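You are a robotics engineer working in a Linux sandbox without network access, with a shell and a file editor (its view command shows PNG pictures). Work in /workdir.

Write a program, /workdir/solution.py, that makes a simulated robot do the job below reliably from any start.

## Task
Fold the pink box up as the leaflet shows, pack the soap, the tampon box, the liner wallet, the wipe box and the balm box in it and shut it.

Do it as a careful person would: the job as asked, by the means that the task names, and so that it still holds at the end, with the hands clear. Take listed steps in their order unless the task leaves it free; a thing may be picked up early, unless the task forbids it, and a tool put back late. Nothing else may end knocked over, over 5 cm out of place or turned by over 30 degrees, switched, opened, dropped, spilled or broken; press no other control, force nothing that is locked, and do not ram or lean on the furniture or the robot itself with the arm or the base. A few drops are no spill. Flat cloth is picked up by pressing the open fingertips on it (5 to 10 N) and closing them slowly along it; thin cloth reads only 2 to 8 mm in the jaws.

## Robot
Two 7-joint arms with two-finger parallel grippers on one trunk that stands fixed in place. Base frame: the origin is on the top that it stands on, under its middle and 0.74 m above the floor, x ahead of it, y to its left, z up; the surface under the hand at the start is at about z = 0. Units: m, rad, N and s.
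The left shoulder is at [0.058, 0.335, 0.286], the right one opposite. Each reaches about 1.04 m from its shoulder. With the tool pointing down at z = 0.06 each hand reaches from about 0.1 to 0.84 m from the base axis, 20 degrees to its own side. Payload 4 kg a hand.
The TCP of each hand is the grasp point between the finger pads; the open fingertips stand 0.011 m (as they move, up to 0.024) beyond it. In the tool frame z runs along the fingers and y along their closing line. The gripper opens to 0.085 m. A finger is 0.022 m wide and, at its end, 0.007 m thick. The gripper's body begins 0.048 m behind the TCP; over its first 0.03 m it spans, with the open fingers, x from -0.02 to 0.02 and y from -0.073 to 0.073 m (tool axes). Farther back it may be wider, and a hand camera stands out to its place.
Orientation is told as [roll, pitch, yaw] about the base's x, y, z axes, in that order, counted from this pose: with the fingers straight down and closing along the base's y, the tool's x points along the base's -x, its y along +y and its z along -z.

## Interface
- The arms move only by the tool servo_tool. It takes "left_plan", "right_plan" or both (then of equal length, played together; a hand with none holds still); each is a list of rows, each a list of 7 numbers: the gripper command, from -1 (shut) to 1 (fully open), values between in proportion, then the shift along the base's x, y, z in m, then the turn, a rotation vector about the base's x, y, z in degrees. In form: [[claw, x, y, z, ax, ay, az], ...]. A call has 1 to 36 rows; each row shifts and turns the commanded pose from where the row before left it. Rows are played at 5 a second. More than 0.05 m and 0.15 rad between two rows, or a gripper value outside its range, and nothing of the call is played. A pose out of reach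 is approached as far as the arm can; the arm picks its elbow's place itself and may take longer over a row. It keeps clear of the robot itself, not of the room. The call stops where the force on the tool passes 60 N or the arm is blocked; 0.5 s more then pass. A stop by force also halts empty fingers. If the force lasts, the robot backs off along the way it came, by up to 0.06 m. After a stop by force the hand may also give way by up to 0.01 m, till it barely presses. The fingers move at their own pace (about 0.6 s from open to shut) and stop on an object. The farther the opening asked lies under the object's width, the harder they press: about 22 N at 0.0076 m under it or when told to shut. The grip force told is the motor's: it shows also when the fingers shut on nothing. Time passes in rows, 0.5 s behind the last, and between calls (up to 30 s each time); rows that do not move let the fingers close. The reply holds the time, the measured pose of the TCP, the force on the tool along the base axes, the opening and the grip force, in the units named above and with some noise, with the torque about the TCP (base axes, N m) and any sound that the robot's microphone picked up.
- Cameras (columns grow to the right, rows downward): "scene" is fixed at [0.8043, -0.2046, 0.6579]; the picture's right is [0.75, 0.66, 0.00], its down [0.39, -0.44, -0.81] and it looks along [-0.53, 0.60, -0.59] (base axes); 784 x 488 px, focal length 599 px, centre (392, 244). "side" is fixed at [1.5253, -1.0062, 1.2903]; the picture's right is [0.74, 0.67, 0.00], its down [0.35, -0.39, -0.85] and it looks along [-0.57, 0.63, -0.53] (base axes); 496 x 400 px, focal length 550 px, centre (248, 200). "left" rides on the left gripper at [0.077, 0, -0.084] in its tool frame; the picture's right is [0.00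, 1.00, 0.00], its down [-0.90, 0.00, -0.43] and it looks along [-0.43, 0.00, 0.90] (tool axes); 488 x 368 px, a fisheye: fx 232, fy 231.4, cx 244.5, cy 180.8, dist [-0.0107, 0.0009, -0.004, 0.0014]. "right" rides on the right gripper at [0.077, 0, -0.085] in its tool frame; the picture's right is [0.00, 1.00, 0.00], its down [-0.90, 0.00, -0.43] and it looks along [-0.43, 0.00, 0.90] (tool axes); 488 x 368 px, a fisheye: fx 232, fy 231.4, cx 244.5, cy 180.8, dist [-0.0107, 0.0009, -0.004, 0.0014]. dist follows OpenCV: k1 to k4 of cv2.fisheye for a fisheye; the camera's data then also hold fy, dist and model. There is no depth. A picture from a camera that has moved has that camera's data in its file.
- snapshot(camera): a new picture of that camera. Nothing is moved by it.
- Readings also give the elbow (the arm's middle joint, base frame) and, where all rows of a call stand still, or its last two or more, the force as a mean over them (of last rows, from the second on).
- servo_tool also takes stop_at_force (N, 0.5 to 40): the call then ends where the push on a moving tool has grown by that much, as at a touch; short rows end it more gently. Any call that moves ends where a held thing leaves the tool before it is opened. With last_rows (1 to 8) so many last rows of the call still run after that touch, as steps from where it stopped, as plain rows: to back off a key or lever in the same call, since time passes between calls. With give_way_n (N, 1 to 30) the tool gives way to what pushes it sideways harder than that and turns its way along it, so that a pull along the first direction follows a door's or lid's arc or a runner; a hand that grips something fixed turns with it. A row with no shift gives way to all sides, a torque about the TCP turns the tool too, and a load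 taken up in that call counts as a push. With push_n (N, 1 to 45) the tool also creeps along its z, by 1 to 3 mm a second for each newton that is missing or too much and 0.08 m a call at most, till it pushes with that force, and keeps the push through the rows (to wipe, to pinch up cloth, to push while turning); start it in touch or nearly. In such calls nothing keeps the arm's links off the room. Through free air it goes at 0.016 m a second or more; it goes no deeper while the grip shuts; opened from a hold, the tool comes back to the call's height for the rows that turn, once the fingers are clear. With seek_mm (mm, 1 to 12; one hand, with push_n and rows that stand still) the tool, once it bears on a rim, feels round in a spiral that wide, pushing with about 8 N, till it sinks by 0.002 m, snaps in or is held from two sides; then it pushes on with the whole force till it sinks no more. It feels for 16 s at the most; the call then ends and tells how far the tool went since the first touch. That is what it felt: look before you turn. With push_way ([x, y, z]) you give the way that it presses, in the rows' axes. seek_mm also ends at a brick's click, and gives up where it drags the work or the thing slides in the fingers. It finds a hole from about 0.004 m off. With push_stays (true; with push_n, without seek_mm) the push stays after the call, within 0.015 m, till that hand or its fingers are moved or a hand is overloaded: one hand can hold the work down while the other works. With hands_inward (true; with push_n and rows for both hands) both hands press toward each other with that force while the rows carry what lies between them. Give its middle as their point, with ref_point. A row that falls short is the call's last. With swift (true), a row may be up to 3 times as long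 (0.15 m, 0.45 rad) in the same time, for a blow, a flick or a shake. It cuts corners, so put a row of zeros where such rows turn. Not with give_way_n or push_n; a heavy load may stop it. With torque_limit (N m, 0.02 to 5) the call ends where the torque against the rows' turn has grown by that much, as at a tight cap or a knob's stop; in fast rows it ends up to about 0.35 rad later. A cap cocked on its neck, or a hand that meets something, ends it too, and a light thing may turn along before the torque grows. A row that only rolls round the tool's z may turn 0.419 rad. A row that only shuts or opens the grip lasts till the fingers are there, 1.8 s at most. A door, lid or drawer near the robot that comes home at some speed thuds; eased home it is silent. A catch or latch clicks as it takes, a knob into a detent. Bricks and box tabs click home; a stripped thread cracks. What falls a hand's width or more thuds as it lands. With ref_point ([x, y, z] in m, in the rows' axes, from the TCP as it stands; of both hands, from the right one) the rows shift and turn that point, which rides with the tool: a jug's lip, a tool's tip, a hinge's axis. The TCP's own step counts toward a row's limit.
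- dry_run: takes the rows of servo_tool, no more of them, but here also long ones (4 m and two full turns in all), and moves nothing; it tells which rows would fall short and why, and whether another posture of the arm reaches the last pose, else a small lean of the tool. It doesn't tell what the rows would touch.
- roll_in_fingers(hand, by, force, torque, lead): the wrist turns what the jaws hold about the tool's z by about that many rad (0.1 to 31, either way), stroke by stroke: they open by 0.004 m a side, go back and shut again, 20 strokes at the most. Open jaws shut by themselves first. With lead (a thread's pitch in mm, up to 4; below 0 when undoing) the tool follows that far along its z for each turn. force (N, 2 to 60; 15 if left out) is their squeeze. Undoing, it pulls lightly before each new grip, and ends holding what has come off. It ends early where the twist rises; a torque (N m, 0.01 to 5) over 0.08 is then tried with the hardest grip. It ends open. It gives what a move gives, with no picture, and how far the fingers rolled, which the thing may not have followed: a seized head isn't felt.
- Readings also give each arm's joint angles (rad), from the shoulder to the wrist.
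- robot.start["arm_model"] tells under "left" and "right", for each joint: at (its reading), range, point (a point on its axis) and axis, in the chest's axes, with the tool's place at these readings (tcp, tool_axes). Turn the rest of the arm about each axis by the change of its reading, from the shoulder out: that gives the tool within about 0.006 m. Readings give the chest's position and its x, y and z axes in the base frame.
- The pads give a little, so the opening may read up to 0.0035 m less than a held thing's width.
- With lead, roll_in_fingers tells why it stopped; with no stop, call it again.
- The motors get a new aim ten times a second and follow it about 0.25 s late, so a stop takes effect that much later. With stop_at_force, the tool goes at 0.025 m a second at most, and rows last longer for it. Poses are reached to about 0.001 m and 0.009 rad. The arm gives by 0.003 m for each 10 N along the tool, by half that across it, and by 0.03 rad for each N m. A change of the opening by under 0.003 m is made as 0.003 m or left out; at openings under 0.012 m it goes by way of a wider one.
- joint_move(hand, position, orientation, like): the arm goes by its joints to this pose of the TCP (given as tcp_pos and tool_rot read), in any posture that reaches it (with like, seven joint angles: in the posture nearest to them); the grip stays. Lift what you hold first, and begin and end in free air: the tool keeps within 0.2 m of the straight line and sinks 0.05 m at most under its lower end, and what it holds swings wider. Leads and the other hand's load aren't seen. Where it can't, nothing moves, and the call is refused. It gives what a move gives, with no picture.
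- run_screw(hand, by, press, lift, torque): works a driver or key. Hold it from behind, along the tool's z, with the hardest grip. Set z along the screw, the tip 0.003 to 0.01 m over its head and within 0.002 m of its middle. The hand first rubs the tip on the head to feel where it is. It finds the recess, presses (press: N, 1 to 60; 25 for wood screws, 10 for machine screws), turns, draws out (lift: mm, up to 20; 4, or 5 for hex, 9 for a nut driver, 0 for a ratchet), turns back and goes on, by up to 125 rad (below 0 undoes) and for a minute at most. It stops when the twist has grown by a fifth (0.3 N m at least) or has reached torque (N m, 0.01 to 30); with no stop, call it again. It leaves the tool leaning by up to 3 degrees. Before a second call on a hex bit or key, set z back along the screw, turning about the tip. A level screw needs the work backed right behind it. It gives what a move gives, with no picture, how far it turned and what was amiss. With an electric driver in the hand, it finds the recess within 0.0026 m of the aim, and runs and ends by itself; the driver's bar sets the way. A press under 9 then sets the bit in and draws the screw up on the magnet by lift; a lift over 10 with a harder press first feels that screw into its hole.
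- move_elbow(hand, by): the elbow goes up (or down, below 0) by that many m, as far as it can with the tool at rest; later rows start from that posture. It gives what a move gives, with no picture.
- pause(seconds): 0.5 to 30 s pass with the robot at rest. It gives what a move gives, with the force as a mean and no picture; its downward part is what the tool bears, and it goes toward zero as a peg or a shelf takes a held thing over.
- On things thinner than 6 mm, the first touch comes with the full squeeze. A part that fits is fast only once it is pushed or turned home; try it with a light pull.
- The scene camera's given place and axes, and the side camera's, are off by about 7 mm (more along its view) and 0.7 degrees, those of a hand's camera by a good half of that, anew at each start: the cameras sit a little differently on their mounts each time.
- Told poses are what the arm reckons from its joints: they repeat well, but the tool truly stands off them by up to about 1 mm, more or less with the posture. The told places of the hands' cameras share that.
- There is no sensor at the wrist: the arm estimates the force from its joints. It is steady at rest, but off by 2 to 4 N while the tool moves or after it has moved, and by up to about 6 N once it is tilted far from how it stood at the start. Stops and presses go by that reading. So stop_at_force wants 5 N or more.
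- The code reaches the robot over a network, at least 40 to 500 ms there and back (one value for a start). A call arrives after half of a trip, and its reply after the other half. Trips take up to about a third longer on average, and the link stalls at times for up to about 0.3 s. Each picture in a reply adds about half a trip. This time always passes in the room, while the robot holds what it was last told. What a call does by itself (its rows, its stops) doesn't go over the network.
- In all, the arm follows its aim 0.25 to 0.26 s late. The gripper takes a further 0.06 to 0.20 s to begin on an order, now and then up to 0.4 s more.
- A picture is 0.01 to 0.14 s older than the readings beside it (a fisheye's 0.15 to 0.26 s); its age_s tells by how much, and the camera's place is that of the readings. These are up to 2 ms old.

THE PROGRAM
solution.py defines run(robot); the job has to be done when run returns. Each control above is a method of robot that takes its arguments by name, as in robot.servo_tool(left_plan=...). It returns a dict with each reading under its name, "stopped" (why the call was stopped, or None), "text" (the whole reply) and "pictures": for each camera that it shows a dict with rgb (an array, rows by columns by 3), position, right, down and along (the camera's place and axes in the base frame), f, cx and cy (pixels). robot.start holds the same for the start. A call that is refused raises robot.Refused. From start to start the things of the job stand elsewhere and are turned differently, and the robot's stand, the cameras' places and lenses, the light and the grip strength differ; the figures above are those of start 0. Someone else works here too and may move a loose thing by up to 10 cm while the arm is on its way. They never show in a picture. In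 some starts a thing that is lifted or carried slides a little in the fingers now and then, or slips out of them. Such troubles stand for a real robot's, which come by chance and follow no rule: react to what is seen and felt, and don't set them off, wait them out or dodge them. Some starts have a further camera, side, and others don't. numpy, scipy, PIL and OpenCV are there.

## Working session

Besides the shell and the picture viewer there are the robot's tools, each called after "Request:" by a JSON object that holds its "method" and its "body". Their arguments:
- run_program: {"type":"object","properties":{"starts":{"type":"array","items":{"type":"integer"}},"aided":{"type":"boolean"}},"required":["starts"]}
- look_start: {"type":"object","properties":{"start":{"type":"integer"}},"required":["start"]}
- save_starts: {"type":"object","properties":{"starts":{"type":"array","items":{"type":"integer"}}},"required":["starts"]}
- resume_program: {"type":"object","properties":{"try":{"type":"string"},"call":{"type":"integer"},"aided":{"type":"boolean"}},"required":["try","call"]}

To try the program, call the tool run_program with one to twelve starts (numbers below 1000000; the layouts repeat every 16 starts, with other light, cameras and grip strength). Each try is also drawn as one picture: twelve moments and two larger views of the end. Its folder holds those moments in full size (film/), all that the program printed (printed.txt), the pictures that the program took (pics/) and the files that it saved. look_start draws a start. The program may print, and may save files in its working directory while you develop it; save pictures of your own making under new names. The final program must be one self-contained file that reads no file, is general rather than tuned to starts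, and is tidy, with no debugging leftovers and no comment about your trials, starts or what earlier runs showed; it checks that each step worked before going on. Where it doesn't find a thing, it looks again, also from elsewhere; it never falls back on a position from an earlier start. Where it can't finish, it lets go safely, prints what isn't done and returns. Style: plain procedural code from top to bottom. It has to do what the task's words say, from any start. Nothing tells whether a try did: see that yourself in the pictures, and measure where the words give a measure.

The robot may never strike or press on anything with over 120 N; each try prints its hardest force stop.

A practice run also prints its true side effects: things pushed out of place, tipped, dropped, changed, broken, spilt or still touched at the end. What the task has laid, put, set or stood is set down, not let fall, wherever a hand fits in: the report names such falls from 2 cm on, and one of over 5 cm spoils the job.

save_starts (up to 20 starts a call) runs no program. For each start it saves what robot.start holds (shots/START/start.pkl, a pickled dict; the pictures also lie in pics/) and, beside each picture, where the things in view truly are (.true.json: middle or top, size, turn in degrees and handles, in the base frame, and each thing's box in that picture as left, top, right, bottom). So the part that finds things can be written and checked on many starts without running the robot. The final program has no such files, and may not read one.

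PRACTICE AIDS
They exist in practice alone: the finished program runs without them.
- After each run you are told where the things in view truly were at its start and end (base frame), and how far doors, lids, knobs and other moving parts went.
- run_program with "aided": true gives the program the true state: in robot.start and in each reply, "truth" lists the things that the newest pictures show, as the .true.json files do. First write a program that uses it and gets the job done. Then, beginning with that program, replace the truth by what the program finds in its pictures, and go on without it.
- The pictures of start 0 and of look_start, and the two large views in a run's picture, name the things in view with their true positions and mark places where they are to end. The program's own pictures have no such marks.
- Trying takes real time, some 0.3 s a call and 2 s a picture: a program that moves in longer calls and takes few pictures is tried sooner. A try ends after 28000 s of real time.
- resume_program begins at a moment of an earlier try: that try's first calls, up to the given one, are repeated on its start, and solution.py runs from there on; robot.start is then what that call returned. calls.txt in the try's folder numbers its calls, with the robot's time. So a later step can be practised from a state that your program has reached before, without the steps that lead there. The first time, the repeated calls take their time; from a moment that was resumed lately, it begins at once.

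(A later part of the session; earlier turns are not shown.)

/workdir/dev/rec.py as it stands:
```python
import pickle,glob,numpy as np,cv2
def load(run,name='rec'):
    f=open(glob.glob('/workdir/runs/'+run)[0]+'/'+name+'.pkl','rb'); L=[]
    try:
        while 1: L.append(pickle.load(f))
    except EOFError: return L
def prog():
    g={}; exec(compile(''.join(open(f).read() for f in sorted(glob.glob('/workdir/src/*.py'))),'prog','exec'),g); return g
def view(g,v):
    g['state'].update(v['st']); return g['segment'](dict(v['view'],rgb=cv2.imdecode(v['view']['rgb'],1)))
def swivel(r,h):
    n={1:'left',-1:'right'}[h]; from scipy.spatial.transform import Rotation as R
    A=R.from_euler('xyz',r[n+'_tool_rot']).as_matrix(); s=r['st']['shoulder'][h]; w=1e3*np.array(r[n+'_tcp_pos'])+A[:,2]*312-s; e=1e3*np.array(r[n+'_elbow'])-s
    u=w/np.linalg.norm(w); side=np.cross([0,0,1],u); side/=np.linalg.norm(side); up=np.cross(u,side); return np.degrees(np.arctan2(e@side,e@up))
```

```bash
cd /workdir && cat src/a_base.py; ls dev; cat dev/faults.py dev/build.py dev/sum.sh
```

```text
"""Fold the letterbox carton, pack the five things in it and shut it.

Lengths are in mm and angles in degrees.

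The box frame has its origin under the middle of the carton's floor, with Y
toward the lid. While the carton is worked on, its lid points at the robot, so
that X points to the robot's left.

A hand's pose is [x, y, z, heading, lean x, lean y, opening] in the base frame:
the place of the fingertips, the direction in which the hand's camera stands
out, the direction and angle by which the wrist leans, and the jaws' opening.

A hand is LEFT (1) or RIGHT (-1). Moves in the box frame are written for the
left hand, and are mirrored for the right one.
"""
import re
from contextlib import suppress

import cv2
import numpy as np
from scipy import ndimage
from scipy.spatial.transform import Rotation

LEFT, RIGHT = 1, -1
HANDS = (LEFT, RIGHT)
NAME = {LEFT: "left", RIGHT: "right"}
TOOL_DOWN = np.diag([-1.0, 1.0, -1.0])
UP = np.array([0, 0, 1.0, 0, 0, 0, 0])
OPEN = 85
HALF_FINGER = 11
NEAREST, FARTHEST = 258, 700  # from a shoulder to its wrist
USUAL_POSTURE = [-0.2, 0.2, 0, 1.6, 0, 1.3, 0.2]  # joint angles in rad, with the elbow up
OUTWARD, FRONT = 0, -90  # headings in the box frame

# Length, width across the jaws and height, in the order of packing.
SIZE = {"soap": (66, 42, 22), "tampon box": (50, 56, 26),
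        "liner wallet": (70, 50, 18), "wipe box": (66, 44, 20),
        "balm box": (66, 22, 22)}

# Hue, leeway of the hue and least saturation, against the grey of the table.
COLOUR = {"box": (0, 20, 0.18), "soap": (-100, 17, 0.22),
          "tampon box": (178, 13, 0.24), "liner wallet": (64, 20, 0.15),
          "wipe box": (144, 19, 0.14), "balm box": (-44, 16, 0.3)}

# What is known and what has been ordered; filled in by wake_up().
state = {}


# ---------------------------------------------------------------- geometry

def sin(angle):
    return np.sin(np.radians(angle))


def cos(angle):
    return np.cos(np.radians(angle))


def wrap(angle, period=360):
    return (angle + period / 2) % period - period / 2


def bearing(vector):
    return np.degrees(np.arctan2(vector[1], vector[0]))


def toward(angle):
    return np.array([cos(angle), sin(angle)])


def rotation(x, y, z):
    """Matrix of a rotation vector."""
    return cv2.Rodrigues(np.radians([x, y, z]))[0]


def turned(point, angle, about=(0, 0)):
    """A point of a plane, or an array of them, turned about another."""
    return (np.asarray(point) - about) @ rotation(0, 0, angle)[:2, :2].T + about


def frame_yaw():
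    """The box frame's yaw; a carton that lies the wrong way round counts as turned."""
    return 90 + wrap(state["box"]["yaw"] - 90, 180)


def place_of(body):
    return np.array([body["x"], body["y"]])


def to_base(point):
    return turned(point, frame_yaw()) + place_of(state["box"])


def to_box(point):
    return turned(point - place_of(state["box"]), -frame_yaw())


# ------------------------------------------------------------------ motion

def tool_axes(heading, lean_x, lean_y):
    return rotation(-lean_y, lean_x, 0) @ rotation(0, 0, heading + 180) @ TOOL_DOWN


def heading_and_lean(axes):
    up = -axes[:, 2]
    lean = toward(bearing(up)) * bearing((up[2], np.hypot(up[0], up[1])))
    return bearing(rotation(lean[1], -lean[0], 0) @ axes[:, 0]), lean


def tip_length(opening):
    """How far the fingertips stand beyond the TCP."""
    return np.sqrt(57.5 ** 2 - (opening / 2 - 5.6) ** 2) - 33.1


def tcp_of(pose):
    axes = tool_axes(*pose[3:6])
    return pose[:3] - axes[:, 2] * tip_length(pose[6]), axes


def reading(hand, name):
    return np.array(state["reply"][NAME[hand] + "_" + name])


def gap(hand):
    """The measured opening of the jaws."""
    return 1000 * float(reading(hand, "grip_width"))


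def push_on(hand):
    return np.linalg.norm(reading(hand, "ft_force"))


def measured(hand):
    axes = Rotation.from_euler("xyz", reading(hand, "tool_rot")).as_matrix() @ TOOL_DOWN
    return 1000 * reading(hand, "tcp_pos"), axes


def adopt_measured(hand, opening):
    """Take the hand's measured pose as the one from which the next rows start."""
    place, axes = measured(hand)
    heading, lean = heading_and_lean(axes)
    wound = (bearing(place - state["shoulder"][hand])
             - hand * np.degrees(reading(hand, "joint angles")[6]))
    state["aim"][hand] = place, axes
    state["pose"][hand] = np.r_[place + axes[:, 2] * tip_length(opening),
                                wound + wrap(heading - wound), lean, opening]


def wrist_of(hand, target):
    """Where the wrist is at a pose, seen from the shoulder."""
    return target[:3] - 330 * tool_axes(*target[3:6])[:, 2] - state["shoulder"][hand]


def strain(hand, target):
    """How far a pose lies outside of the arm's easy reach, in distance and in twist."""
    wrist = wrist_of(hand, target)
    distance = np.linalg.norm(wrist)
    twist = abs(target[3] - bearing(wrist)) + 0.5 * np.hypot(*target[4:6])
    return max(0, NEAREST - distance, distance - FARTHEST) + max(0, twist - 160)


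def off_shoulder(hand, target):
    """The pose, moved outward if the wrist would be too near the shoulder."""
    wrist = wrist_of(hand, target)
    missing = np.sqrt(max(0, NEAREST ** 2 - wrist[2] ** 2)) - np.hypot(*wrist[:2])
    return target + np.pad(max(0, missing) * toward(bearing(wrist)), (0, 5))


def first_in_reach(hand, targets):
    return min(targets, key=lambda target: strain(hand, target))


def pose(hand, point, heading=OUTWARD, out=0, back=0, opening=0, edge=0):
    """The pose with the fingertips at a point of the box frame.

    The wrist leans outward by `out` and toward the lid by `back`. With `edge`,
    the point is at the fingers' edge under the camera (1) or the far one (-1).
    """
    tip = point - edge * HALF_FINGER * tool_axes(heading, out, back)[:, 0]
    yaw = frame_yaw()
    return np.r_[to_base((hand * tip[0], tip[1])), tip[2],
                 yaw - 90 + hand * (heading + 90), turned((hand * out, back), yaw), opening]


def here(hand, z=None, opening=None):
    """The hand's last pose, at another height or with another opening."""
    now = state["pose"][hand].copy()
    now[2] = now[2] if z is None else z
    now[6] = now[6] if opening is None else opening
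    return now


def drawn_back(target, by):
    """The pose that lies so far back along the fingers."""
    return target - np.r_[by * tool_axes(*target[3:6])[:, 2], 0, 0, 0, 0]


def move(hand, path, other=None, speed=220):
    """Queue a pose or a list of poses for a hand, and likewise for the other hand."""
    paths = {h: np.atleast_2d(np.array(here(h) if p is None else p, float))
             for h, p in ((hand, path), (-hand, other))}
    for i in range(max(len(p) for p in paths.values())):
        start = np.array([here(h) for h in HANDS])
        end = np.array([paths[h][min(i, len(paths[h]) - 1)] for h in HANDS])
        step = end - start
        shift = np.linalg.norm(step[:, :3], axis=1)
        turn = abs(step[:, 3]) + np.linalg.norm(step[:, 4:6], axis=1)
        jaws = abs(step[:, 6])
        rows = int(np.ceil(max(1, *(5 * shift / speed), *(turn / 8.4),
                               *((shift + 0.45 * turn + 0.3 * jaws) / 49),
                               *(jaws / 2 / min(speed / 5, 15))) - 1e-6))
        state["queue"] += [start + step * (k + 1) / rows for k in range(rows)]
        state["pose"] = dict(zip(HANDS, end))


def move_both(path_of, speed=220):
    """Queue a move that the two hands make as mirror images."""
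    move(LEFT, path_of(LEFT), path_of(RIGHT), speed)


def capped(vector, length):
    return np.round(vector * length / max(length, np.linalg.norm(vector)), 1)


def rows_for(hand, poses):
    """The rows through these poses; what one row leaves undone is made up by the next."""
    rows = []
    for target in poses:
        (place, axes), (new_place, new_axes) = state["aim"][hand], tcp_of(target)
        shift = capped(new_place - place, 49.8)
        turn = capped(np.degrees(Rotation.from_matrix(new_axes @ axes.T).as_rotvec()), 8.5)
        state["aim"][hand] = place + shift, rotation(*turn) @ axes
        rows.append(np.r_[np.clip(2 * target[6] / OPEN - 1, -1, 1), shift / 1000, turn].tolist())
    return rows


def note(reply):
    state["reply"] = {**state["reply"], **reply}
    state["heard"] += str(reply.get("heard") or "")
    return reply


def play(carrying=False):
    """Play the queued moves; False if they were cut short.

    Card that springs off the fingers is told as a lost load, so that stop
    counts only while something is being carried.
    """
    queue, state["queue"] = state["queue"], []
    while queue:
        plans = {NAME[h] + "_plan": rows_for(h, [row[i] for row in queue[:36]])
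                 for i, h in enumerate(HANDS)}
        reply = note(state["robot"].servo_tool(**plans))
        stop = reply["stopped"] or ""
        if not stop and "hand out of reach" not in reply["text"]:
            queue = queue[36:]
            continue
        row = re.search(r"row (\d+)", stop)
        done = max(0, min(int(row.group(1)) - 2 if row else 35, len(queue) - 1))
        end = dict(state["pose"])
        for h, last in zip(HANDS, queue[done]):
            adopt_measured(h, last[6])
        if carrying or "left the tool" not in stop:
            return False
        move(LEFT, *queue[done])
        queue, state["queue"], state["pose"] = state["queue"] + queue[done + 1:], [], end
    return True


def wait(seconds):
    note(state["robot"].pause(seconds=seconds))


def rise(z):
    """Queue a move of both hands straight up to at least that height."""
    move_both(lambda h: here(h, z=max(z, here(h)[2])))


def press(hand, target, force):
    """Press down at a pose with about that force; False if nothing bears the hand there."""
    depth = force / 5
    for _ in range(3):
        move(hand, target - depth * UP, speed=50)
        if not play():
            return False
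        missing = force - reading(hand, "ft_force")[2]
        if missing < 4 or missing > force - 4:
            break
        depth += missing / 2.5
    return missing < force / 3


def untwist(hand):
    """Take an arm up into free air, change it to the usual posture there, and come back."""
    back = here(hand)
    move(hand, here(hand, z=300))
    play()
    with suppress(state["robot"].Refused):
        note(state["robot"].joint_move(hand=NAME[hand], position=[0.42, 0.4 * hand, 0.3],
                                       orientation=[0, 0, np.pi], like=USUAL_POSTURE))
    for h in HANDS:
        adopt_measured(h, here(h)[6])
    move(hand, [back + (300 - back[2]) * UP, back])
    play()


def settle(elbow_leeway=130):
    """With both hands free, mend the arms' postures and trim the hands' aims.

    With its elbow swung aside, an arm may flip its wrist when the hand leans.
    """
    play()
    if max(push_on(hand) for hand in HANDS) > 8:
        return
    for hand in HANDS:
        joints = np.degrees(reading(hand, "joint angles"))
        if joints[1] < 0 or abs(joints[4]) > 110 or joints[5] < -45:
            untwist(hand)
        across = toward(bearing(wrist_of(hand, here(hand))) + 90)
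        elbow = 1000 * reading(hand, "elbow") - state["shoulder"][hand]
        if abs(elbow[:2] @ across) > elbow_leeway:
            with suppress(state["robot"].Refused):
                note(state["robot"].move_elbow(hand=NAME[hand], by=0.2))
        place, axes = measured(hand)
        state["aim"][hand] = (place + state["aim"][hand][0]) / 2, axes


build.py
cam.py
crop.py
dbg.py
e0.py
e1.py
e2.py
e3.py
e4.py
e5.py
e6.py
ear.py
ed.py
faults.py
fine.py
hyp.py
ik.py
jt.py
kin.py
kin2.py
lg.sh
lib.py
mk.sh
mont.py
pk.py
reach.py
rec.py
rs.py
s1.py
s2.py
s3.py
s3_ok026.py
sim.py
sim2.py
slips.py
sp.py
sum.sh
tk.py
tuck.py

_F={}
_ow,_tl=over_walls,tuck_lid
def _rng():
    if 'r' not in _F: _F['r']=np.random.default_rng(int(state['reply']['time_s']*10)); _F['drop']=set(_F['r'].choice(list(SIZE)[1:],2,replace=False))
    return _F['r']
def over_walls(hand,target):
    r=_rng(); _ow(hand,target); f=_sys._getframe(1); name=f.f_locals['name']
    if f.f_back.f_code.co_name=='pack' and name in _F['drop']:
        _F['drop'].remove(name); i=HANDS.index(hand); q=state['queue']; P=np.array([x[i] for x in q]); X=r.uniform(abs(to_box(target[:2])[0]),135)
        d=abs(to_box(P[:,:2])[:,0]); k=int(np.argmax(d<=X+.01)); a=(d[k-1]-X)/(d[k-1]-d[k]); last=q[k-1]+a*(q[k]-q[k-1])
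        state['queue']=q[:k]+[last]; state['pose']=dict(zip(HANDS,last)); w=here(hand)[6]
        move(hand,[here(hand,opening=w+22)]*4+[here(hand,opening=w)]*3); play(); _log('  DROP',name,'at X %.0f'%X)
def tuck_lid():
    if 't' in _F: return _tl()
    _F['t']=_rng().integers(2); _log('  NOTUCK',_F['t']); move(LEFT,front_finger(-130,70,14))
    if _F['t']: move(RIGHT,[lid_press(a,100,-1) for a in (28,20,14,8)],speed=60)
    else: _F['skip']=1
_pl=press_lid
def press_lid():
    if not _F.pop('skip',0): _pl()
_lr=lid_rise
def lid_rise():
    a=_lr(); _log('  rise %.0f m%.2f'%(a,state['box']['match']),_boxs(True)); return a
#!/usr/bin/env python3
# build.py [dbg] [end=N] [from=TRY:STAGE] [extra.py]
import sys,glob,pickle
s=''.join(open(f).read() for f in sorted(glob.glob('/workdir/src/*.py')))
o=dict(a.split('=') for a in sys.argv[1:] if '=' in a)
if len(sys.argv)>1: s+=open('/workdir/dev/dbg.py').read()
if 'end' in o: s+='_END=%s\n'%o['end']
if 'from' in o:
    t,k=o['from'].split(':'); import re,os; RES={}
    for d in sum([glob.glob('/workdir/runs/'+u+'*/') for u in t.split(',')],[]):
        if os.path.exists(d+'stage%s.pkl'%k):
            b=open(d+'stage%s.pkl'%k,'rb').read(); st=pickle.loads(b); T=float(re.search(r'^== %s .* t (\d+)'%k,open(d+'log.txt').read(),re.M).group(1)); RES[(T,float(st[1]['aim'][1][0][0]))]=b; print(d[14:],'call',st[0],end='; ')
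    s+='_FROM=%s\n_RES=%r\n'%(k,RES)
for a in sys.argv[1:]:
    if a.endswith('.py'): s+=open(a).read()
compile(s,'s','exec'); open('/workdir/solution.py','w').write(s)
#!/bin/bash
# summary of a batch: sum.sh 039
for d in $(ls -d /workdir/runs/$1* | sort -V); do echo "$(basename $d) $(tail -3 $d/log.txt | grep -h 'DONE\|FAIL') sw$(grep -c swing_lid $d/log.txt) side$(grep -c '] fold_side ' $d/log.txt) ear$(grep -c '] sweep_ears' $d/log.txt) roll$(grep -c '] roll_front' $d/log.txt) pin$(grep -c '] pinch_front' $d/log.txt) wing$(grep -c '] fold_wing ' $d/log.txt) clk$(grep -o click $d/log.txt | wc -l) $(grep -h -A1 'STOP\|REACH\|False' $d/log.txt | grep -v '^--' | sed 's/STOP stopped in //; s/the force on.*/force/; s/the held thing.*/left/; s/^\(\[[0-9|]*\] [a-z_]*\).*/\1/' | cut -c1-70 | tr '\n' ';')"; done
```

```bash
cd /workdir && cat src/d_carton.py; cat dev/dbg.py
```

```text
# -------------------------------------------------------------- the carton

# How far ahead of the robot the box's middle lies: with the inner wall's edge
# past the table's edge, with the front wall on the table, and with the lid in reach.
X_ROLL, X_PRESS, X_LID = 385, 372, 400
TOE, HEEL = (-75.5, 0), (74, 1.5)  # the floor's front and back edge, as (Y, Z)


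def behind_panel(angle, radius):
    """A point on the outer face of a raised panel, as (distance from its crease, height)."""
    return (radius * cos(angle) + 1.5 * sin(angle),
            max(0.3, 1.5 + radius * sin(angle) - 1.5 * cos(angle)))


def lift_panel(hand, finger, length):
    """Queue the raising of a panel that lies flat on the table.

    finger(d, z) is the pose with the fingers' edge at d from the crease. They
    press on the panel's edge and take it up by friction. It springs back, but
    stays high enough for them to get under it and push it upright.
    """
    press = 12
    move(hand, [finger(length + 6, -1), finger(length - press, -1)],
         [here(-hand), here(-hand) + finger(press / 4, 0) - finger(0, 0)], speed=50)
    move(hand, [finger(*((length - press + angle / 25) * toward(angle)))
                for angle in (5.5, 11, 17, 24.5, 33.5, 43, 52, 61)], speed=60)
    move(hand, [finger(length + 5, 0.8 * length), finger(length + 5, 2)], speed=150)
    move(hand, [finger(length - 7, 2)]
         + [finger((length - 5) * cos(angle), length * sin(angle) - 11)
            for angle in range(25, 86, 10)], speed=70)


def floor_hold(hand, x, y, out):
    """Shut fingers on the box's floor, the wrist leaning forward too if the reach needs it."""
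    return first_in_reach(hand, [pose(hand, (x, y, 3), bearing((out, -forward)), out, -forward)
                                 for forward in range(0, 40, 3)])


def side_finger(hand, distance, z):
    return pose(hand, (111.5 + distance, 0, z), edge=-1)


def side_over(hand):
    return [side_finger(hand, *behind_panel(angle, 32)) for angle in (100, 115, 130, 140, 150)]


def side_release(hand):
    path = [side_finger(hand, *behind_panel(*at)) for at in ((120, 36), (90, 38), (62, 44))]
    return path + [path[-1] + 40 * UP]


def side_of(hand):
    """The name of the side that lies toward a hand."""
    return "side", hand if sin(state["box"]["yaw"]) > 0 else -hand


def fold_side(hand):
    """Fold a side up and over, while the other hand holds the floor down."""
    side, length = side_of(hand), 45.3

    def finger(distance, z):
        return side_finger(hand, distance, z)

    for _ in range(6):
        hold = floor_hold(-hand, 25, 0, 12)
        move(hand, [finger(length + 6, 70), finger(length + 6, 8)], [hold + 70 * UP, hold + 5 * UP])
        if press(-hand, hold, 28):
            lift_panel(hand, finger, length)
            move(hand, side_over(hand), speed=70)
            move(hand, side_release(hand), [here(-hand)] * 3 + [hold + 75 * UP], speed=150)
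            play()
        state["box"][side] = 70
        if look(hand, side)[0] > 50:
            return
    raise RuntimeError("a side did not come up")


def drag_box(hand, x, y, yaw):
    """Queue the move of a hand that grips the box, which brings the box to that place."""
    box, grip = state["box"], here(hand)
    turn = wrap(yaw - box["yaw"] - 45) + 45  # a half turn swings the lid round by the left
    for part in np.linspace(0, 1, 2 + int(abs(turn) / 8))[1:]:
        place = turned(grip[:2], part * turn, place_of(box)) + part * ((x, y) - place_of(box))
        move(hand, np.r_[place, grip[2], grip[3] + part * turn, turned(grip[4:6], part * turn), 0],
             speed=110)
    box.update(x=x, y=y, yaw=yaw)


def box_is_at(x):
    box = state["box"]
    return abs(box["x"] - x) < 8 and abs(box["y"]) < 12 and abs(wrap(box["yaw"] - 90)) < 4


def holds_card(hand, thickness):
    return abs(gap(hand) - thickness) < 1.4 + thickness / 6


def bring_box():
    """Take the carton by its raised side to between the arms, with its lid toward the robot."""
    hand = RIGHT
    side = side_of(hand)
    for _ in range(4):
        box = state["box"]
        angle = np.clip(box[side], 55, 85)
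        above, grip = (pose(hand, (111.5 + up * cos(angle), 20, 1.5 + up * sin(angle)), FRONT,
                            90 - angle, opening=40) for up in (75, 15))
        move(hand, above, (380, 470, 150, 90, 0, 0, 0) if hand == RIGHT else rest_pose(RIGHT))
        move(hand, grip, speed=120)
        move(hand, [here(hand, opening=0)] * 3, speed=60)
        if play() and holds_card(hand, 3):
            turn = wrap(90 - box["yaw"], 180)
            drag_box(hand, X_ROLL, 0.6 * box["y"], box["yaw"] + 0.4 * turn)
            drag_box(hand, X_ROLL, 0, box["yaw"] + 0.6 * turn)
            drag_box(hand, X_ROLL, 0, 90)
            play()
        move(hand, [here(hand, opening=30)] * 2, speed=100)
        move(hand, drawn_back(here(hand), 60))
        flat = LEFT if side_of(RIGHT) == side else RIGHT
        look(flat, side)
        if box_is_at(X_ROLL):
            return flat
        hand = -flat
    raise RuntimeError("the box could not be brought between the arms")


def fold_sides():
    """Steps 1 and 2: both sides up, and held over till their creases have set."""
    look(RIGHT)
    fold_side(RIGHT)
    fold_side(bring_box())
    for _ in range(3):
        move_both(lambda h: [side_finger(h, 43, 85), side_finger(h, 40, 32)])
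        move_both(lambda h: [side_finger(h, *behind_panel(a, 33)) for a in (60, 80)] + side_over(h),
                  speed=70)
        if play():
            wait(20)
            move_both(side_release, speed=100)
        state["box"].update({("side", s): 85 for s in HANDS})
        if min(look(LEFT, ("side", LEFT), ("side", RIGHT))) > 76:
            return
    raise RuntimeError("the sides do not stay up")


def ear_path(hand, end):
    """Round an ear's crease and on against the side.

    The fingertips lead and slide toward the crease; otherwise they would draw
    the side inward and jam the ear on the card below it.
    """
    steps = ((30, 48, 5, 0), (11, 48, 7, 0), (-3, 44, 7, 3), (-12, 38, 6, 5), (-20, 29, 5, 7),
             (-25, 18, 3, 8), (-27, 7, 0, 8), (-27, -8, 0, 8), (-26, -22, 0, 6),
             (-21, -35, 0, 0), (-17.5, -35, 0, 0), (-17.5, -35, 0, 0))
    return [pose(hand, (111.5 + x, end * (70.8 + y), 8.5), out=out, back=end * trail)
            for x, y, out, trail in steps]


def sweep_ears(hand):
    """Sweep the two ears of a side in, and so far on that they stay in."""
    hold = floor_hold(-hand, 50, 0, 15)
    move(hand, ear_path(hand, 1)[0] + 60 * UP, [hold + 70 * UP, hold + 5 * UP])
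    if not press(-hand, hold, 28):
        return
    for end in (1, -1):
        path = ear_path(hand, end)
        move(hand, [path[0] + 53 * UP, path[0]], speed=200)
        move(hand, path[1:], speed=70)
        move(hand, [pose(hand, (88, end * 34, 20)), pose(hand, (88, end * 30, 60))], speed=200)
    upright = [(140, 60), (140, 33)] + [(121, 33)] * 4 + [(140, 40), (140, 75)]
    move(hand, [pose(hand, (x, 0, z)) for x, z in upright],
         [here(-hand)] * 7 + [hold + 75 * UP], speed=200)
    play()


def fold_ears():
    """Step 3: the four ears in."""
    for hand in HANDS:
        ears = ("front ear", hand), ("back ear", hand)
        for _ in range(3):
            sweep_ears(hand)
            state["box"].update(dict.fromkeys(ears, 89))
            if min(look(hand, ("side", hand), *ears)) > 65:
                break
        else:
            raise RuntimeError("the ears do not stay in")


def on_inner_wall(front, curl, radius):
    """(Y, Z) of a point on the inner wall, which is curled by `curl` from the front wall."""
    point = (45 * toward(front) + 7 * toward(front + min(0.8 * curl, 95))
             + radius * toward(front + curl) + 1.5 * toward(front + curl - 90))
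    return np.array([-74 - point[0], 1.5 + point[1]])


def roll_front(raised):
    """Raise the front wall, roll it over the ears and pin the inner wall's edge on the floor.

    A wall that already stands half up is still curled, and is pushed near its top crease.
    """
    def finger(point, edge=1, back=0):
        return pose(RIGHT, (50, *point), FRONT, back=back, edge=-edge)

    y, z = (-179, 8) if raised < 35 else (-135, 44)
    hold = floor_hold(LEFT, 65, 35, 15)
    move(RIGHT, finger((y, 110)), hold + 80 * UP)
    settle(elbow_leeway=70)
    move(RIGHT, finger((y, z)), hold + 5 * UP)
    if not press(LEFT, hold, 32):
        return False
    if raised < 35:
        move(RIGHT, [finger((y, -12)), finger((-161.5, -12))], speed=50)
        for front, curl, under in ((2, 3, 8), (4, 6, 8), (9, 12, 7), (16, 18, 6), (26, 20, 5),
                                   (38, 20, 4), (50, 20, 3), (62, 20, 3)):
            move(RIGHT, finger(on_inner_wall(front, curl, 43.5) + (under, -12)), speed=60 + front)
        move(RIGHT, [finger(on_inner_wall(*at)) for at in ((76, 22, 31), (89, 28, 32))], speed=100)
        steps = [(89, 45, 32, 1, 5), (89, 60, 32, 1, 10), (89, 75, 32, 1, 15)]
    else:
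        move(RIGHT, finger((-76, z)), speed=80)
        steps = [(90, 75, 0, 1, 0), (90, 82, 16, 1, 8)]
    for front, curl, radius, edge, back in steps + [
            (85, 90, 32, 1, 20), (85, 104, 32, 1, 26), (85, 118, 32, 1, 32), (87, 130, 34, 1, 32),
            (90, 150, 21, -1, 30), (90, 160, 28, -1, 25)]:
        move(RIGHT, finger(on_inner_wall(front, curl, radius), edge, back), speed=40)
    move(RIGHT, [finger((-52, 12), -1, 17), finger((-47, 6), -1, 9), finger((-46, -2), -1, 2)],
         speed=40)
    return play()


def wall_jaws(hand, outer, opening, z=7):
    """Jaws across the front wall, with the outer pad at that Y."""
    return pose(hand, (58, outer + opening / 2, z), out=8, opening=opening)


def pinch_front(hand, leave=None):
    """Squeeze the inner wall against the front wall; the other hand leaves in between."""
    move(hand, [here(hand, z=max(65, here(hand)[2])), wall_jaws(hand, -90, 64, 65)])
    move(hand, wall_jaws(hand, -90, 64), speed=120)
    move(hand, [wall_jaws(hand, -77, 50)] + [wall_jaws(hand, -76, 33)] * 2, speed=60)
    if leave is not None:
        move(-hand, leave)
    move(hand, [wall_jaws(hand, -74, 20)] + [wall_jaws(hand, -70.5, 0)] * 4, speed=60)
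    return play() and holds_card(hand, 9.5)


def lock_front(leave):
    """Squeeze the rolled wall shut and press on its top, which drives the tabs into their slots."""
    shut = pinch_front(LEFT, leave)
    if not shut and gap(LEFT) > 12:
        shut = pinch_front(RIGHT)
        move(RIGHT, [here(RIGHT, opening=36)] * 3 + [here(RIGHT, z=70, opening=36)])
    if shut:
        drag_box(LEFT, X_PRESS, 0, 90)
    move(LEFT, [here(LEFT, opening=36)] * 3, speed=60)
    rise(75)
    if shut:
        move_both(lambda h: [pose(h, (60, -71, z), out=12) for z in (75, 53)])
        move_both(lambda h: pose(h, (60, -71, 40), out=12), speed=40)
    return play() and shut


def fold_front():
    """Steps 4 and 5: the front wall up, rolled over and locked.

    It is locked if it stays up and both tabs have clicked, or if it stays up
    when squeezed and pressed once more.
    """
    folded = dict.fromkeys(["front wall", "wall top", "inner wall"], 90)
    state["heard"], angle = "", 0
    for _ in range(5):
        away = [pose(RIGHT, (50, -28, 12), FRONT), pose(RIGHT, (60, -20, 70), FRONT, out=8)]
        stood = angle > 78
        shut = lock_front(None) if stood else roll_front(angle) and lock_front(away)
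        state["box"].update(folded)
        angle = look(LEFT, *folded)[0]
        if shut and angle > 78 and (stood or state["heard"].count("click") > 1):
            state["box"].update({**folded, ("side", LEFT): 90, ("side", RIGHT): 90})
            return
    raise RuntimeError("the front wall did not lock")


def pitched(hand, point, pitch, out=0, opening=0):
    """Jaws across Y: the hand leans outward, and is then pitched toward the lid."""
    heading, lean = heading_and_lean(rotation(-pitch, 0, 0) @ tool_axes(0, out, 0))
    return pose(hand, point, heading, *lean, opening=opening)


def tray_grip(tilt, opening=0, above=0):
    """The left hand on the front wall of the tray, tipped onto its toe (or heel, below 0)."""
    point = turned((-70.5, 12 + above), tilt, TOE if tilt > 0 else HEEL)
    return pitched(LEFT, (30, *point), -tilt, 10, opening)


def flap_grip(tilt, angle, radius=190, opening=0):
    """The right hand on the straight flap, with the back wall at that angle to the tray."""
    point = turned(HEEL, tilt, TOE) + radius * toward(tilt + angle)
    return pitched(RIGHT, (35, *point), np.clip(90 - tilt - angle, -12, 18), 0, opening)


def fold_back():
    """Step 6 and the flap of step 7. It ends with the right hand holding the lid down.

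    The tray is tipped back to start the crease, and forward to offer the flap
    to the right hand. That raises the back wall, and lays the lid down again
    with the flap upright.
    """
    for _ in range(3):
        waiting = pose(RIGHT, (200, 0, 250), opening=80)
        move(LEFT, tray_grip(0, 30, 58), waiting)
        move(LEFT, [tray_grip(0, 30)] + [tray_grip(0)] * 4, speed=120)
        if play() and holds_card(LEFT, 9.5):
            drag_box(LEFT, X_LID, 0, 90)
            move(LEFT, [tray_grip(tilt) - 2 * UP for tilt in range(-8, -49, -8)])
            move(LEFT, [tray_grip(tilt) for tilt in (*range(-40, 1, 8), *np.arange(7.5, 46, 7.5))])
            over = flap_grip(45, 15, 250, 80)
            beside = pose(RIGHT, (110, 80, 340), opening=80)
            move(RIGHT, [beside, over])
            move(RIGHT, [flap_grip(45, 15, opening=80)] + [flap_grip(45, 15)] * 3)
            if play() and holds_card(RIGHT, 3):
                break
            move(RIGHT, [here(RIGHT, opening=80), over, beside, waiting])
            move(LEFT, [tray_grip(tilt) for tilt in range(40, -1, -8)])
        move(LEFT, [here(LEFT, opening=30)] * 3)
        state["box"]["back wall"] = 13
        look(LEFT, "back wall", y=30)
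    else:
        raise RuntimeError("the lid could not be taken by its flap")
    path = np.linspace((45, 15), (0, 93), 10)[1:]
    move(LEFT, [tray_grip(tilt) for tilt, _ in path], [flap_grip(*at, 191) for at in path])
    move(RIGHT, [flap_grip(0, angle, 191) for angle in (100, 108)])
    move(RIGHT, [pose(RIGHT, (35, 74 + 184 * cos(angle), 7.5 + 184 * sin(angle)))
                 for angle in range(90, -1, -10)])
    move(RIGHT, here(RIGHT) - 9 * UP, speed=40)
    move(LEFT, [tray_grip(tilt) for tilt in (-8, -16, -22)] + [tray_grip(-22, 50)] * 3
         + [tray_grip(-22, 50, 60)], speed=150)
    if not (play() and holds_card(RIGHT, 3)):
        raise RuntimeError("the lid slipped from the fingers")
    state["box"].update({"floor": 17, "back wall": 0, "flap": 90})


def past_other_hand(hand):
    return pose(hand, (95, 120, 140), opening=40)


def look_at_wing(hand):
    """Look at the lid while the other hand holds it down; gives the wing's angle."""
    wing = "wing", hand
    state["box"].setdefault(wing, 0)
    for z in (150, 190):
        move(hand, [here(hand, z=max(75, here(hand)[2])), past_other_hand(hand),
                    pose(hand, (25, 65, z), opening=OPEN)])
        if locate(picture(hand), ("floor", "flap", wing)):
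            return state["box"][wing]
    raise RuntimeError("the lid is not to be seen where it is held")


def fold_wing(hand):
    """Fold a wing right over onto the lid, from where it springs back to just past upright."""
    length = 36.8

    def finger(distance, z):
        return pose(hand, (107.1 + distance, 215, z + 1.2), back=-12, edge=-1)

    look_at_wing(hand)
    for _ in range(4):
        move(hand, [past_other_hand(hand), finger(length + 6, 75), finger(length + 6, 8)])
        lift_panel(hand, finger, length)
        move(hand, [finger(*behind_panel(angle, 25)) for angle in (100, 115, 130, 145, 160)]
             + [finger(-25, 1)] * 8, speed=70)
        move(hand, [finger(*behind_panel(130, 28)), finger(*behind_panel(95, 30)), finger(8, 32)],
             speed=150)
        play()
        state["box"]["wing", hand] = 95
        if look_at_wing(hand) > 80:
            return
    raise RuntimeError("a wing of the lid did not come up")


def fold_wings():
    """The rest of step 7: each hand folds its wing while the other holds the lid down."""
    fold_wing(LEFT)
    hold = pose(LEFT, (55, 205, 3), out=6)
    move(LEFT, [past_other_hand(LEFT), hold + 75 * UP, hold + 7 * UP])
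    if not press(LEFT, hold, 28):
        raise RuntimeError("the lid could not be held down")
    move(RIGHT, [here(RIGHT, z=8)] + [here(RIGHT, z=8, opening=40)] * 2)
    state["box"]["flap"] = 52
    fold_wing(RIGHT)
    move(LEFT, hold + 75 * UP, speed=80)


def on_lid(rise_angle, radius, off):
    """(Y, Z) of a point `off` the outer face of the lid, which stands open by rise_angle."""
    return np.array([74, 46.5]) + turned((-radius, 1.5 + off), -rise_angle)


def lid_finger(point, back=0):
    return pose(RIGHT, (0, *point), FRONT, back=back, edge=1)


def lid_press(angle, radius, off=0):
    back = min(36, 0.8 * (90 - angle))
    return lid_finger(on_lid(angle, radius, off + 22 * max(0, sin(back - angle))), back)


def behind_lid(*angles):
    """The right fingers under the lid's far end, as it swings up about the floor's back edge."""
    return [lid_finger((74 + 184 * cos(angle), 184 * sin(angle) - 26 + angle / 8))
            for angle in angles]


def front_finger(y, z, forward=8):
    return pose(LEFT, (0, y, z), FRONT, back=-forward, edge=-1)


def centre_box():
    """Draw the box by its front wall to where that wall stands on the table."""
    def jaws(z, opening):
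        return pitched(LEFT, (55, -70.5, z), 0, 10, opening)

    move(LEFT, [jaws(130, 28), jaws(60, 28)])
    move(LEFT, [jaws(14, 28)] + [jaws(14, 0)] * 4, speed=120)
    if play() and holds_card(LEFT, 9.5):
        drag_box(LEFT, X_PRESS, 0, 90)
    move(LEFT, [here(LEFT)] * 2 + [here(LEFT, opening=28)] * 3 + [here(LEFT, z=70, opening=28)])


def lid_path(rise_angle):
    """The right hand's way of pushing the lid up and over.

    The back wall has to be upright before the lid comes down, or the wings
    land on the ears. So a lid whose crease is already bent is pushed at its foot.
    """
    if rise_angle < 36:
        return [lid_press(38, 124)] * 2
    if state["box"]["lid"] > 30:
        points = [turned(on_lid(40, 18, -1), -angle, HEEL) for angle in (55, 35, 18, 0)]
        points.append(on_lid(39, 60, -1))
        return [lid_finger(point, 28) for point in points] + [lid_press(36, 110, -1)]
    if rise_angle > 140:
        path = [lid_finger((284, 2)), lid_finger((264, 4))] + behind_lid(*range(20, 91, 10))
    else:
        path = behind_lid(*np.linspace(min(160 - rise_angle, 70), 90, 6))
    return path + [lid_press(angle, 124, -1) for angle in (80, 70, 60, 50, 38)]


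def swing_lid(rise_angle):
    """The left hand presses on the front wall, while the right one brings the lid over."""
    path = lid_path(rise_angle)
    hold, before = (pose(LEFT, (15, *point), FRONT, 6, -28, edge=1)
                    for point in ((-81, 45), (-100, 60)))
    move(LEFT, [pose(LEFT, (150, -100, 90), -40), before],
         [here(RIGHT, z=240), path[0] + (240 - path[0][2]) * UP, path[0]])
    if rise_angle >= 36:
        move(LEFT, hold + 8 * UP)
        if not press(LEFT, hold - 3 * UP, 20):
            move(LEFT, [hold + 8 * UP, before], path[0] + 110 * UP)
            return False
    move(RIGHT, path[1:] + path[-1:], speed=150)
    move(LEFT, [here(LEFT, z=max(here(LEFT)[2], hold[2] + 4)), before, front_finger(-108, 64)])
    return play()


def tuck_lid():
    """Bring the lid down, while the left hand bends its flap in and guides it behind the wall."""
    move(RIGHT, [lid_press(28, 118, -1), lid_press(26, 90, -1)] + [lid_press(20, 90, -1)] * 2,
         front_finger(-104, 72))
    move(LEFT, [front_finger(-90, 72), front_finger(-74, 64)], speed=50)
    for y, z, angle in ((-47, 60, 20), (-47, 57, 10), (-57, 58, 7), (-80, 62, 3)):
        move(LEFT, [front_finger(y, z, 14)] * 2, lid_press(angle, 90, -1), speed=40)
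    move(LEFT, front_finger(-130, 70, 14))


def press_lid():
    move(RIGHT, [lid_press(2, 112, -1)] + [lid_press(-2, 112, -1)] * 3, speed=60)
    play()


def leave_lid():
    """Take the hands away so that a lid which has not caught opens gently."""
    move(RIGHT, [lid_press(45, 90, 5), lid_press(90, 90, 30)] + behind_lid(45),
         [front_finger(-130, 70, 14), pose(LEFT, (90, -130, 80), -40)])


def things_show(views):
    """Whether any of the packed things is to be seen in the box."""
    shut = faces_of({**state["box"], "back wall": 90, "lid": 90, "flap": 90})
    return sum(np.count_nonzero(view["masks"][name] * draw(view, shut)[0])
               for view in views for name in SIZE) > 400


def lid_rise():
    """By what angle the lid stands open, as the two hands see it from the sides."""
    lid_up = (14, 2, 52), (35, 2, 52), (50, 15, 52), (52, 52, 52), (65, 65, 52), (76, 76, 52)
    lid_down = (82, 82, 60), (86, 86, 85), (89, 91, 90)
    for attempt in range(3):
        move_both(lambda h: [pose(h, (200, min(110, to_box(here(h)[:2])[1]), 130), -45),
                             pose(h, (205, 20, 115 + 30 * attempt), out=25, opening=OPEN)])
        views = [picture(hand) for hand in HANDS]
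        for _ in range(3):
            guesses = [{"x": state["box"]["x"] + by, "back wall": back, "lid": lid, "flap": flap}
                       for back, lid, flap in (lid_up if things_show(views) else lid_down)
                       for by in range(-45, 91, 15)]
            state["box"] = fit(views, best_of(views, state["box"], guesses),
                               {**PLACE, "back wall": 5, "lid": 5})
        if state["box"]["match"] > 0.85:
            return 180 - state["box"]["back wall"] - state["box"]["lid"]
    raise RuntimeError("the box is not to be seen in the shape that it should have")


def shut_lid():
    """Step 8: the lid shut, with its wings and flap inside the walls."""
    for _ in range(9):
        angle = lid_rise()
        if angle < 4:
            return
        if angle < 14:
            move(RIGHT, [lid_press(20, 90, 40), lid_press(angle + 2, 90)])
            press_lid()
            move(RIGHT, here(RIGHT, z=130), speed=120)
        elif angle > 64 and not box_is_at(X_PRESS):
            centre_box()
        elif swing_lid(angle):
            tuck_lid()
            press_lid()
            leave_lid()
    raise RuntimeError("the lid does not stay shut")




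# ======== debug wrapper (dev only)
import pickle as _pk, sys as _sys, time as _time, traceback as _tb
_D={'T':{},'seen':[],'n':0,'last':{}}
def _log(*a):
    with open('log.txt','a') as f: print(*a,file=f)
_AB={'left side':('LS',('side',-1)),'right side':('RS',('side',1)),'left front ear':('LFE',('front ear',-1)),'right front ear':('RFE',('front ear',1)),'left back ear':('LBE',('back ear',-1)),'right back ear':('RBE',('back ear',1)),'front wall':('FW','front wall'),'wall top':('WT','wall top'),'inner wall':('IW','inner wall'),'back wall':('BW','back wall'),'lid':('LID','lid'),'left lid wing':('LW',('wing',-1)),'right lid wing':('RW',('wing',1)),'lid flap':('FL','flap')}
_SH={k:a for a,k in _AB.values()}
def _truebox():
    b=_D['T']['pink box']; c=np.array(b['centre'])*1000; yaw=b['yaw']; ex=toward(yaw); ey=toward(yaw+90); num=0; den=1e4
    for n in _D['seen']:
        t=_D['T'][n]
        for k in ('centre','pivot'):
            if n[9:] in ['front wall','wall top','inner wall','back wall','lid','lid flap']: d=np.array(t[k][:2])*1000-c[:2]; num+=-(d@ex)*(d@ey); den+=(d@ey)**2
            if n[9:] in ['left side','right side']: d=np.array(t[k][:2])*1000-c[:2]; num+=(d@ex)*(d@ey); den+=(d@ex)**2
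    return c,yaw+np.degrees(num/den),b['tilt']
def _boxs(always=False):
    s=''
    if 'pink box' in _D['seen'] and 'box' in state:
        c,yaw,t=_truebox(); d=to_box(c[:2]); dy=wrap(yaw-state['box']['yaw'])
        if always or max(*abs(d),abs(c[2]-1.5),abs(dy)*2,t)>2.5: s+=' box(%.0f %.0f y%.1f%s)'%(*d,dy,' t%.0f'%t if t>1 else '')
    for n,(a,_) in _AB.items():
        if 'pink box '+n in _D['seen']:
            v=_D['T']['pink box '+n]['now']
            if abs(v-_D['last'].get(a,0))>=2: s+=' %s=%.0f'%(a,v); _D['last'][a]=v
    return s
def _who():
    f=_sys._getframe(1); L=[]
    while f: L.append(f.f_code.co_name); f=f.f_back
    return [n for n in L if n[0] not in '_<' and n not in('play','move','snapshot','picture','servo_tool','pause','locate','find_thing','settle','move_elbow')][0]
_ET=0
def _sw(r,n):
    A=Rotation.from_euler('xyz',r[n+'_tool_rot']).as_matrix(); s=state['shoulder'][1 if n=='left' else -1]; w=1e3*np.array(r[n+'_tcp_pos'])+A[:,2]*312-s; e=1e3*np.array(r[n+'_elbow'])-s
    u=w/np.linalg.norm(w); side=np.cross([0,0,1],u); side/=np.linalg.norm(side); return np.degrees(np.arctan2(e@side,e@np.cross(u,side)))
class _Rob:
    def __init__(s,r): s.r=r; s.start=r.start; s.Refused=r.Refused; s._take(r.start)
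    def _take(s,r):
        _D['seen']=[]
        for t in r.get('truth') or []: _D['T'][t['name']]=t; _D['seen'].append(t['name'])
        with open('rec.pkl','ab') as f: _pk.dump(dict({k:v for k,v in r.items() if k not in('pictures','text','arm_model')},n=_D['n'],who=_who(),st={k:state.get(k) for k in('aim','pose','box','shoulder')}),f)
        if r.get('heard'): _log('  heard',r['heard'])
        if r.get('stopped'): _log('  STOP',r['stopped'][:110])
        for l in r['text'].split('\n'):
            if 'out of reach' in l: _log('  REACH',l[:20],l[58:170])
        return r
    def snapshot(s,**k): _D['n']+=1; return s._take(s.r.snapshot(**k))
    def move_elbow(s,**k):
        _D['n']+=1; h=k['hand']; e=state['reply'][h+'_elbow']; r=s.r.move_elbow(**k); _log('  elbow',h[0],'%.0f>%.0f'%(_sw(state['reply'],h),_sw(r,h)),'%.1fs'%(r['time_s']-state['reply']['time_s']),r['text'][:_ET]); return s._take(dict(r,text=''))
    def joint_move(s,**k):
        _D['n']+=1; J=lambda r:np.round(np.degrees(r[k['hand']+'_joint angles'])); _log('  JOINT',J(state['reply']))
        try: r=s.r.joint_move(**k)
        except s.Refused as e: _log('  refused',e); raise
        _log('   ->',J(r),r['time_s']); return s._take(r)
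    def pause(s,**k): _D['n']+=1; return s._take(s.r.pause(**k))
    def servo_tool(s,**k):
        _D['n']+=1; r=s._take(s.r.servo_tool(**k)); state['reply']=r; t=''
        if 'box' in state:
            for h in HANDS:
                p=1000*reading(h,'tcp_pos'); R=Rotation.from_euler('xyz',reading(h,'tool_rot')).as_matrix()@TOOL_DOWN; p=p+R[:,2]*tip_length(min(85,gap(h))); f=reading(h,'ft_force')
                if p[2]<70 or np.linalg.norm(f)>8 or r.get('stopped') or 1<gap(h)<12: t+=' %s(%.0f %.0f %.0f|%.0f %.0f %.0f|w%.0f)'%(NAME[h][0].upper(),*to_box(p[:2]),p[2],*turned(f[:2],-frame_yaw()),f[2],gap(h))
        t+=_boxs()
        if t: _log(('[%d|%.0f] %s%s'%(_D['n'],r['time_s'],_who(),t)).replace('-0 ','0 ').replace('-0|','0|'))
        return r
_locate,_find=locate,find_thing
def _keep(view):
    with open('views.pkl','ab') as f: _pk.dump(dict(n=_D['n'],who=_who(),view={k:(cv2.imencode('.png',v)[1] if k=='rgb' else v) for k,v in view.items() if k not in('masks','glare','hidden')},st={k:state.get(k) for k in('box','mount','grey','things')},T=_D['T'],seen=_D['seen']),f)
_snap=snapshot
def snapshot(hand):
    v=_snap(hand); _keep(v); return v
def locate(view,folds):
    ok=_locate(view,folds); b=state['box']
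    _log(('  see %s m%.2f (%.0f %.0f %.1f) '%(ok,b['match'],b['x'],b['y'],b['yaw'])+' '.join('%s~%.0f'%(_SH.get(k,k),b[k]) for k in folds)+_boxs(True)).replace('-0 ','0 ')); return ok
def find_thing(views,name,*a,**k):
    t=_find(views,name,*a,**k); s='  %s %s: '%(_who(),name[:4])
    if t:
        s+='(%.0f %.0f %.0f) h%d m%.2f'%(t['x'],t['y'],t['yaw'],t['size'][2],t['match'])
        if name in _D['T']: u=_D['T'][name]; s+=' err(%.0f %.0f %.0f) z%.0f'%(t['x']-1000*u['centre'][0],t['y']-1000*u['centre'][1],wrap(t['yaw']-u['yaw']-90*(name[0]=='t'),180),1000*u['centre'][2])
    if _who()!='clear_work_area' or t: _log(s.replace('-0 ','0 '))
    return t
def _wrapstep(i,f):
    def _g():
        play(); _log('== %d %s call %d t %.0f cpu %.0f'%(i,f.__name__,_D['n'],state['reply']['time_s'],_time.process_time()))
        _pk.dump((_D['n'],{k:v for k,v in state.items() if k not in('robot','reply')}),open('stage%d.pkl'%i,'wb'))
        if i>=globals().get('_END',99): raise RuntimeError('dev end')
        try: f()
        except Exception as e: _log('FAIL',repr(e) if isinstance(e,RuntimeError) else _tb.format_exc()); raise
        if i==0: _log('  blank m%.2f'%state['box']['match'],_boxs(True),'grip',reading(1,'grip_force'))
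        if i==len(_ALL)-1: _log('DONE')
    return _g
_ALL=[(t,_wrapstep(i,f)) for i,(t,f) in enumerate(STEPS)]
_run,_wake=run,wake_up
def wake_up(robot):
    if '_RES' not in globals(): return _wake(robot)
    _D['n'],st=_pk.loads(_RES[min(_RES,key=lambda k:abs(k[0]-robot.start['time_s'])+abs(k[1]-1e3*robot.start['left_tcp_pos'][0]))]); state.update(st,robot=robot,reply=robot.start); wait(.5)
def run(robot):
    STEPS[:]=_ALL[globals().get('_FROM',0):]; r=_Rob(robot); _run(r)
    if '_ELBOW' in globals():
        for h in HANDS: r._take(robot.move_elbow(hand=NAME[h],by=0.2))
```

```bash
cd /workdir && ls runs/046_start1011 runs/046_start1011/pics | head -30; grep -n -i "force\|stop" runs/046_start1011/calls.txt | cut -c1-220 | head; head -5 runs/046_start1011/calls.txt | cut -c1-200; cat dev/hyp.py
```

```text
runs/046_start1011:
calls.txt
film
film.png
pics
printed.txt
solution.py

runs/046_start1011/pics:
000_left.json
000_left.png
000_right.json
000_right.png
000_scene.json
000_scene.png
000_side.json
000_side.png
002_left.json
002_left.png
003_right.json
003_right.png
006_left.json
006_left.png
007_right.json
007_right.png
011_left.json
011_left.png
012_right.json
012_right.png
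015_right.json
1 3.1 s servo_tool
2 3.3 s snapshot
3 3.5 s snapshot
4 6.5 s servo_tool
5 6.6 s snapshot
import sys; sys.path.insert(0,'/workdir/dev')
from rec import *
import re
def groups(run):
    V=load(run,'views'); G=[]
    for i,v in enumerate(V):
        if v['who']=='approach':
            z=v['view']['position'][2]
            if G and len(G[-1])<3 and V[i-1] is G[-1][-1] and z>G[-1][0]['view']['position'][2]+.04: G[-1].append(v)
            else: G.append([v])
    return G
def job(run):
    g=prog(); o=[]
    for G in groups(run):
        c=1e3*np.array(G[0]['view']['position']); c=c+np.array(G[0]['view']['along'])*c[2]/.9
        n=min((n for n in g['SIZE'] if n in G[0]['T']),key=lambda n:np.linalg.norm(1e3*np.array(G[0]['T'][n]['centre'])-c)); T=G[0]['T'][n]; a,b,h=g['SIZE'][n]
        if len(G)<3 and abs(2e3*T['centre'][2]-h)<8: continue
        views=[view(g,v) for v in G]; s='%s %s z%.0f'%(run,n[:4],1e3*T['centre'][2])
        for vs in (views[:1],views):
            s+=' |'
            for size in dict.fromkeys([(a,b,h),(a,h,b),(b,h,a)]):
                p=1e3*np.array(T['centre'][:2]); t=g['best_of'](vs,g['level_thing'](n,p,0,3*np.all(abs(g['to_box'](p))<(111,80)),size),[{'yaw':y} for y in range(0,180,10)])
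                s+=' h%d %.2f'%(size[2],max(g['fit'](vs,{**t,'yaw':t['yaw']+u},g['PLACE'])['match'] for u in(0,90)))
        t=g['find_thing'](views,n,may_lean=True); o.append(s+' -> h%d %.2f p%.0f r%.0f'%(t['size'][2],t['match'],t['pitch'],t['roll']))
    return o
if __name__=='__main__':
    from multiprocessing import Pool
    R=[d.split('/')[-1] for a in sys.argv[1:] for d in sorted(glob.glob('/workdir/runs/'+a+'*'))]
    with Pool(2) as p: print('\n'.join(sum(p.map(job,R,1),[])))
```

```bash
cd /workdir && python3 dev/build.py dbg; cp -r src keep/src046; cat dev/lg.sh dev/rec.py
```

```text
#!/bin/bash
# last n runs' logs
for d in $(ls -d /workdir/runs/*/ | sort -V | tail -${1:-1}); do echo "== $d"; cat $d/log.txt; done
import pickle,glob,numpy as np,cv2
def load(run,name='rec'):
    f=open(glob.glob('/workdir/runs/'+run)[0]+'/'+name+'.pkl','rb'); L=[]
    try:
        while 1: L.append(pickle.load(f))
    except EOFError: return L
def prog():
    g={}; exec(compile(''.join(open(f).read() for f in sorted(glob.glob('/workdir/src/*.py'))),'prog','exec'),g); return g
def view(g,v):
    g['state'].update(v['st']); return g['segment'](dict(v['view'],rgb=cv2.imdecode(v['view']['rgb'],1)))
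def swivel(r,h):
    n={1:'left',-1:'right'}[h]; from scipy.spatial.transform import Rotation as R
    A=R.from_euler('xyz',r[n+'_tool_rot']).as_matrix(); s=r['st']['shoulder'][h]; w=1e3*np.array(r[n+'_tcp_pos'])+A[:,2]*312-s; e=1e3*np.array(r[n+'_elbow'])-s
    u=w/np.linalg.norm(w); side=np.cross([0,0,1],u); side/=np.linalg.norm(side); up=np.cross(u,side); return np.degrees(np.arctan2(e@side,e@up))
```

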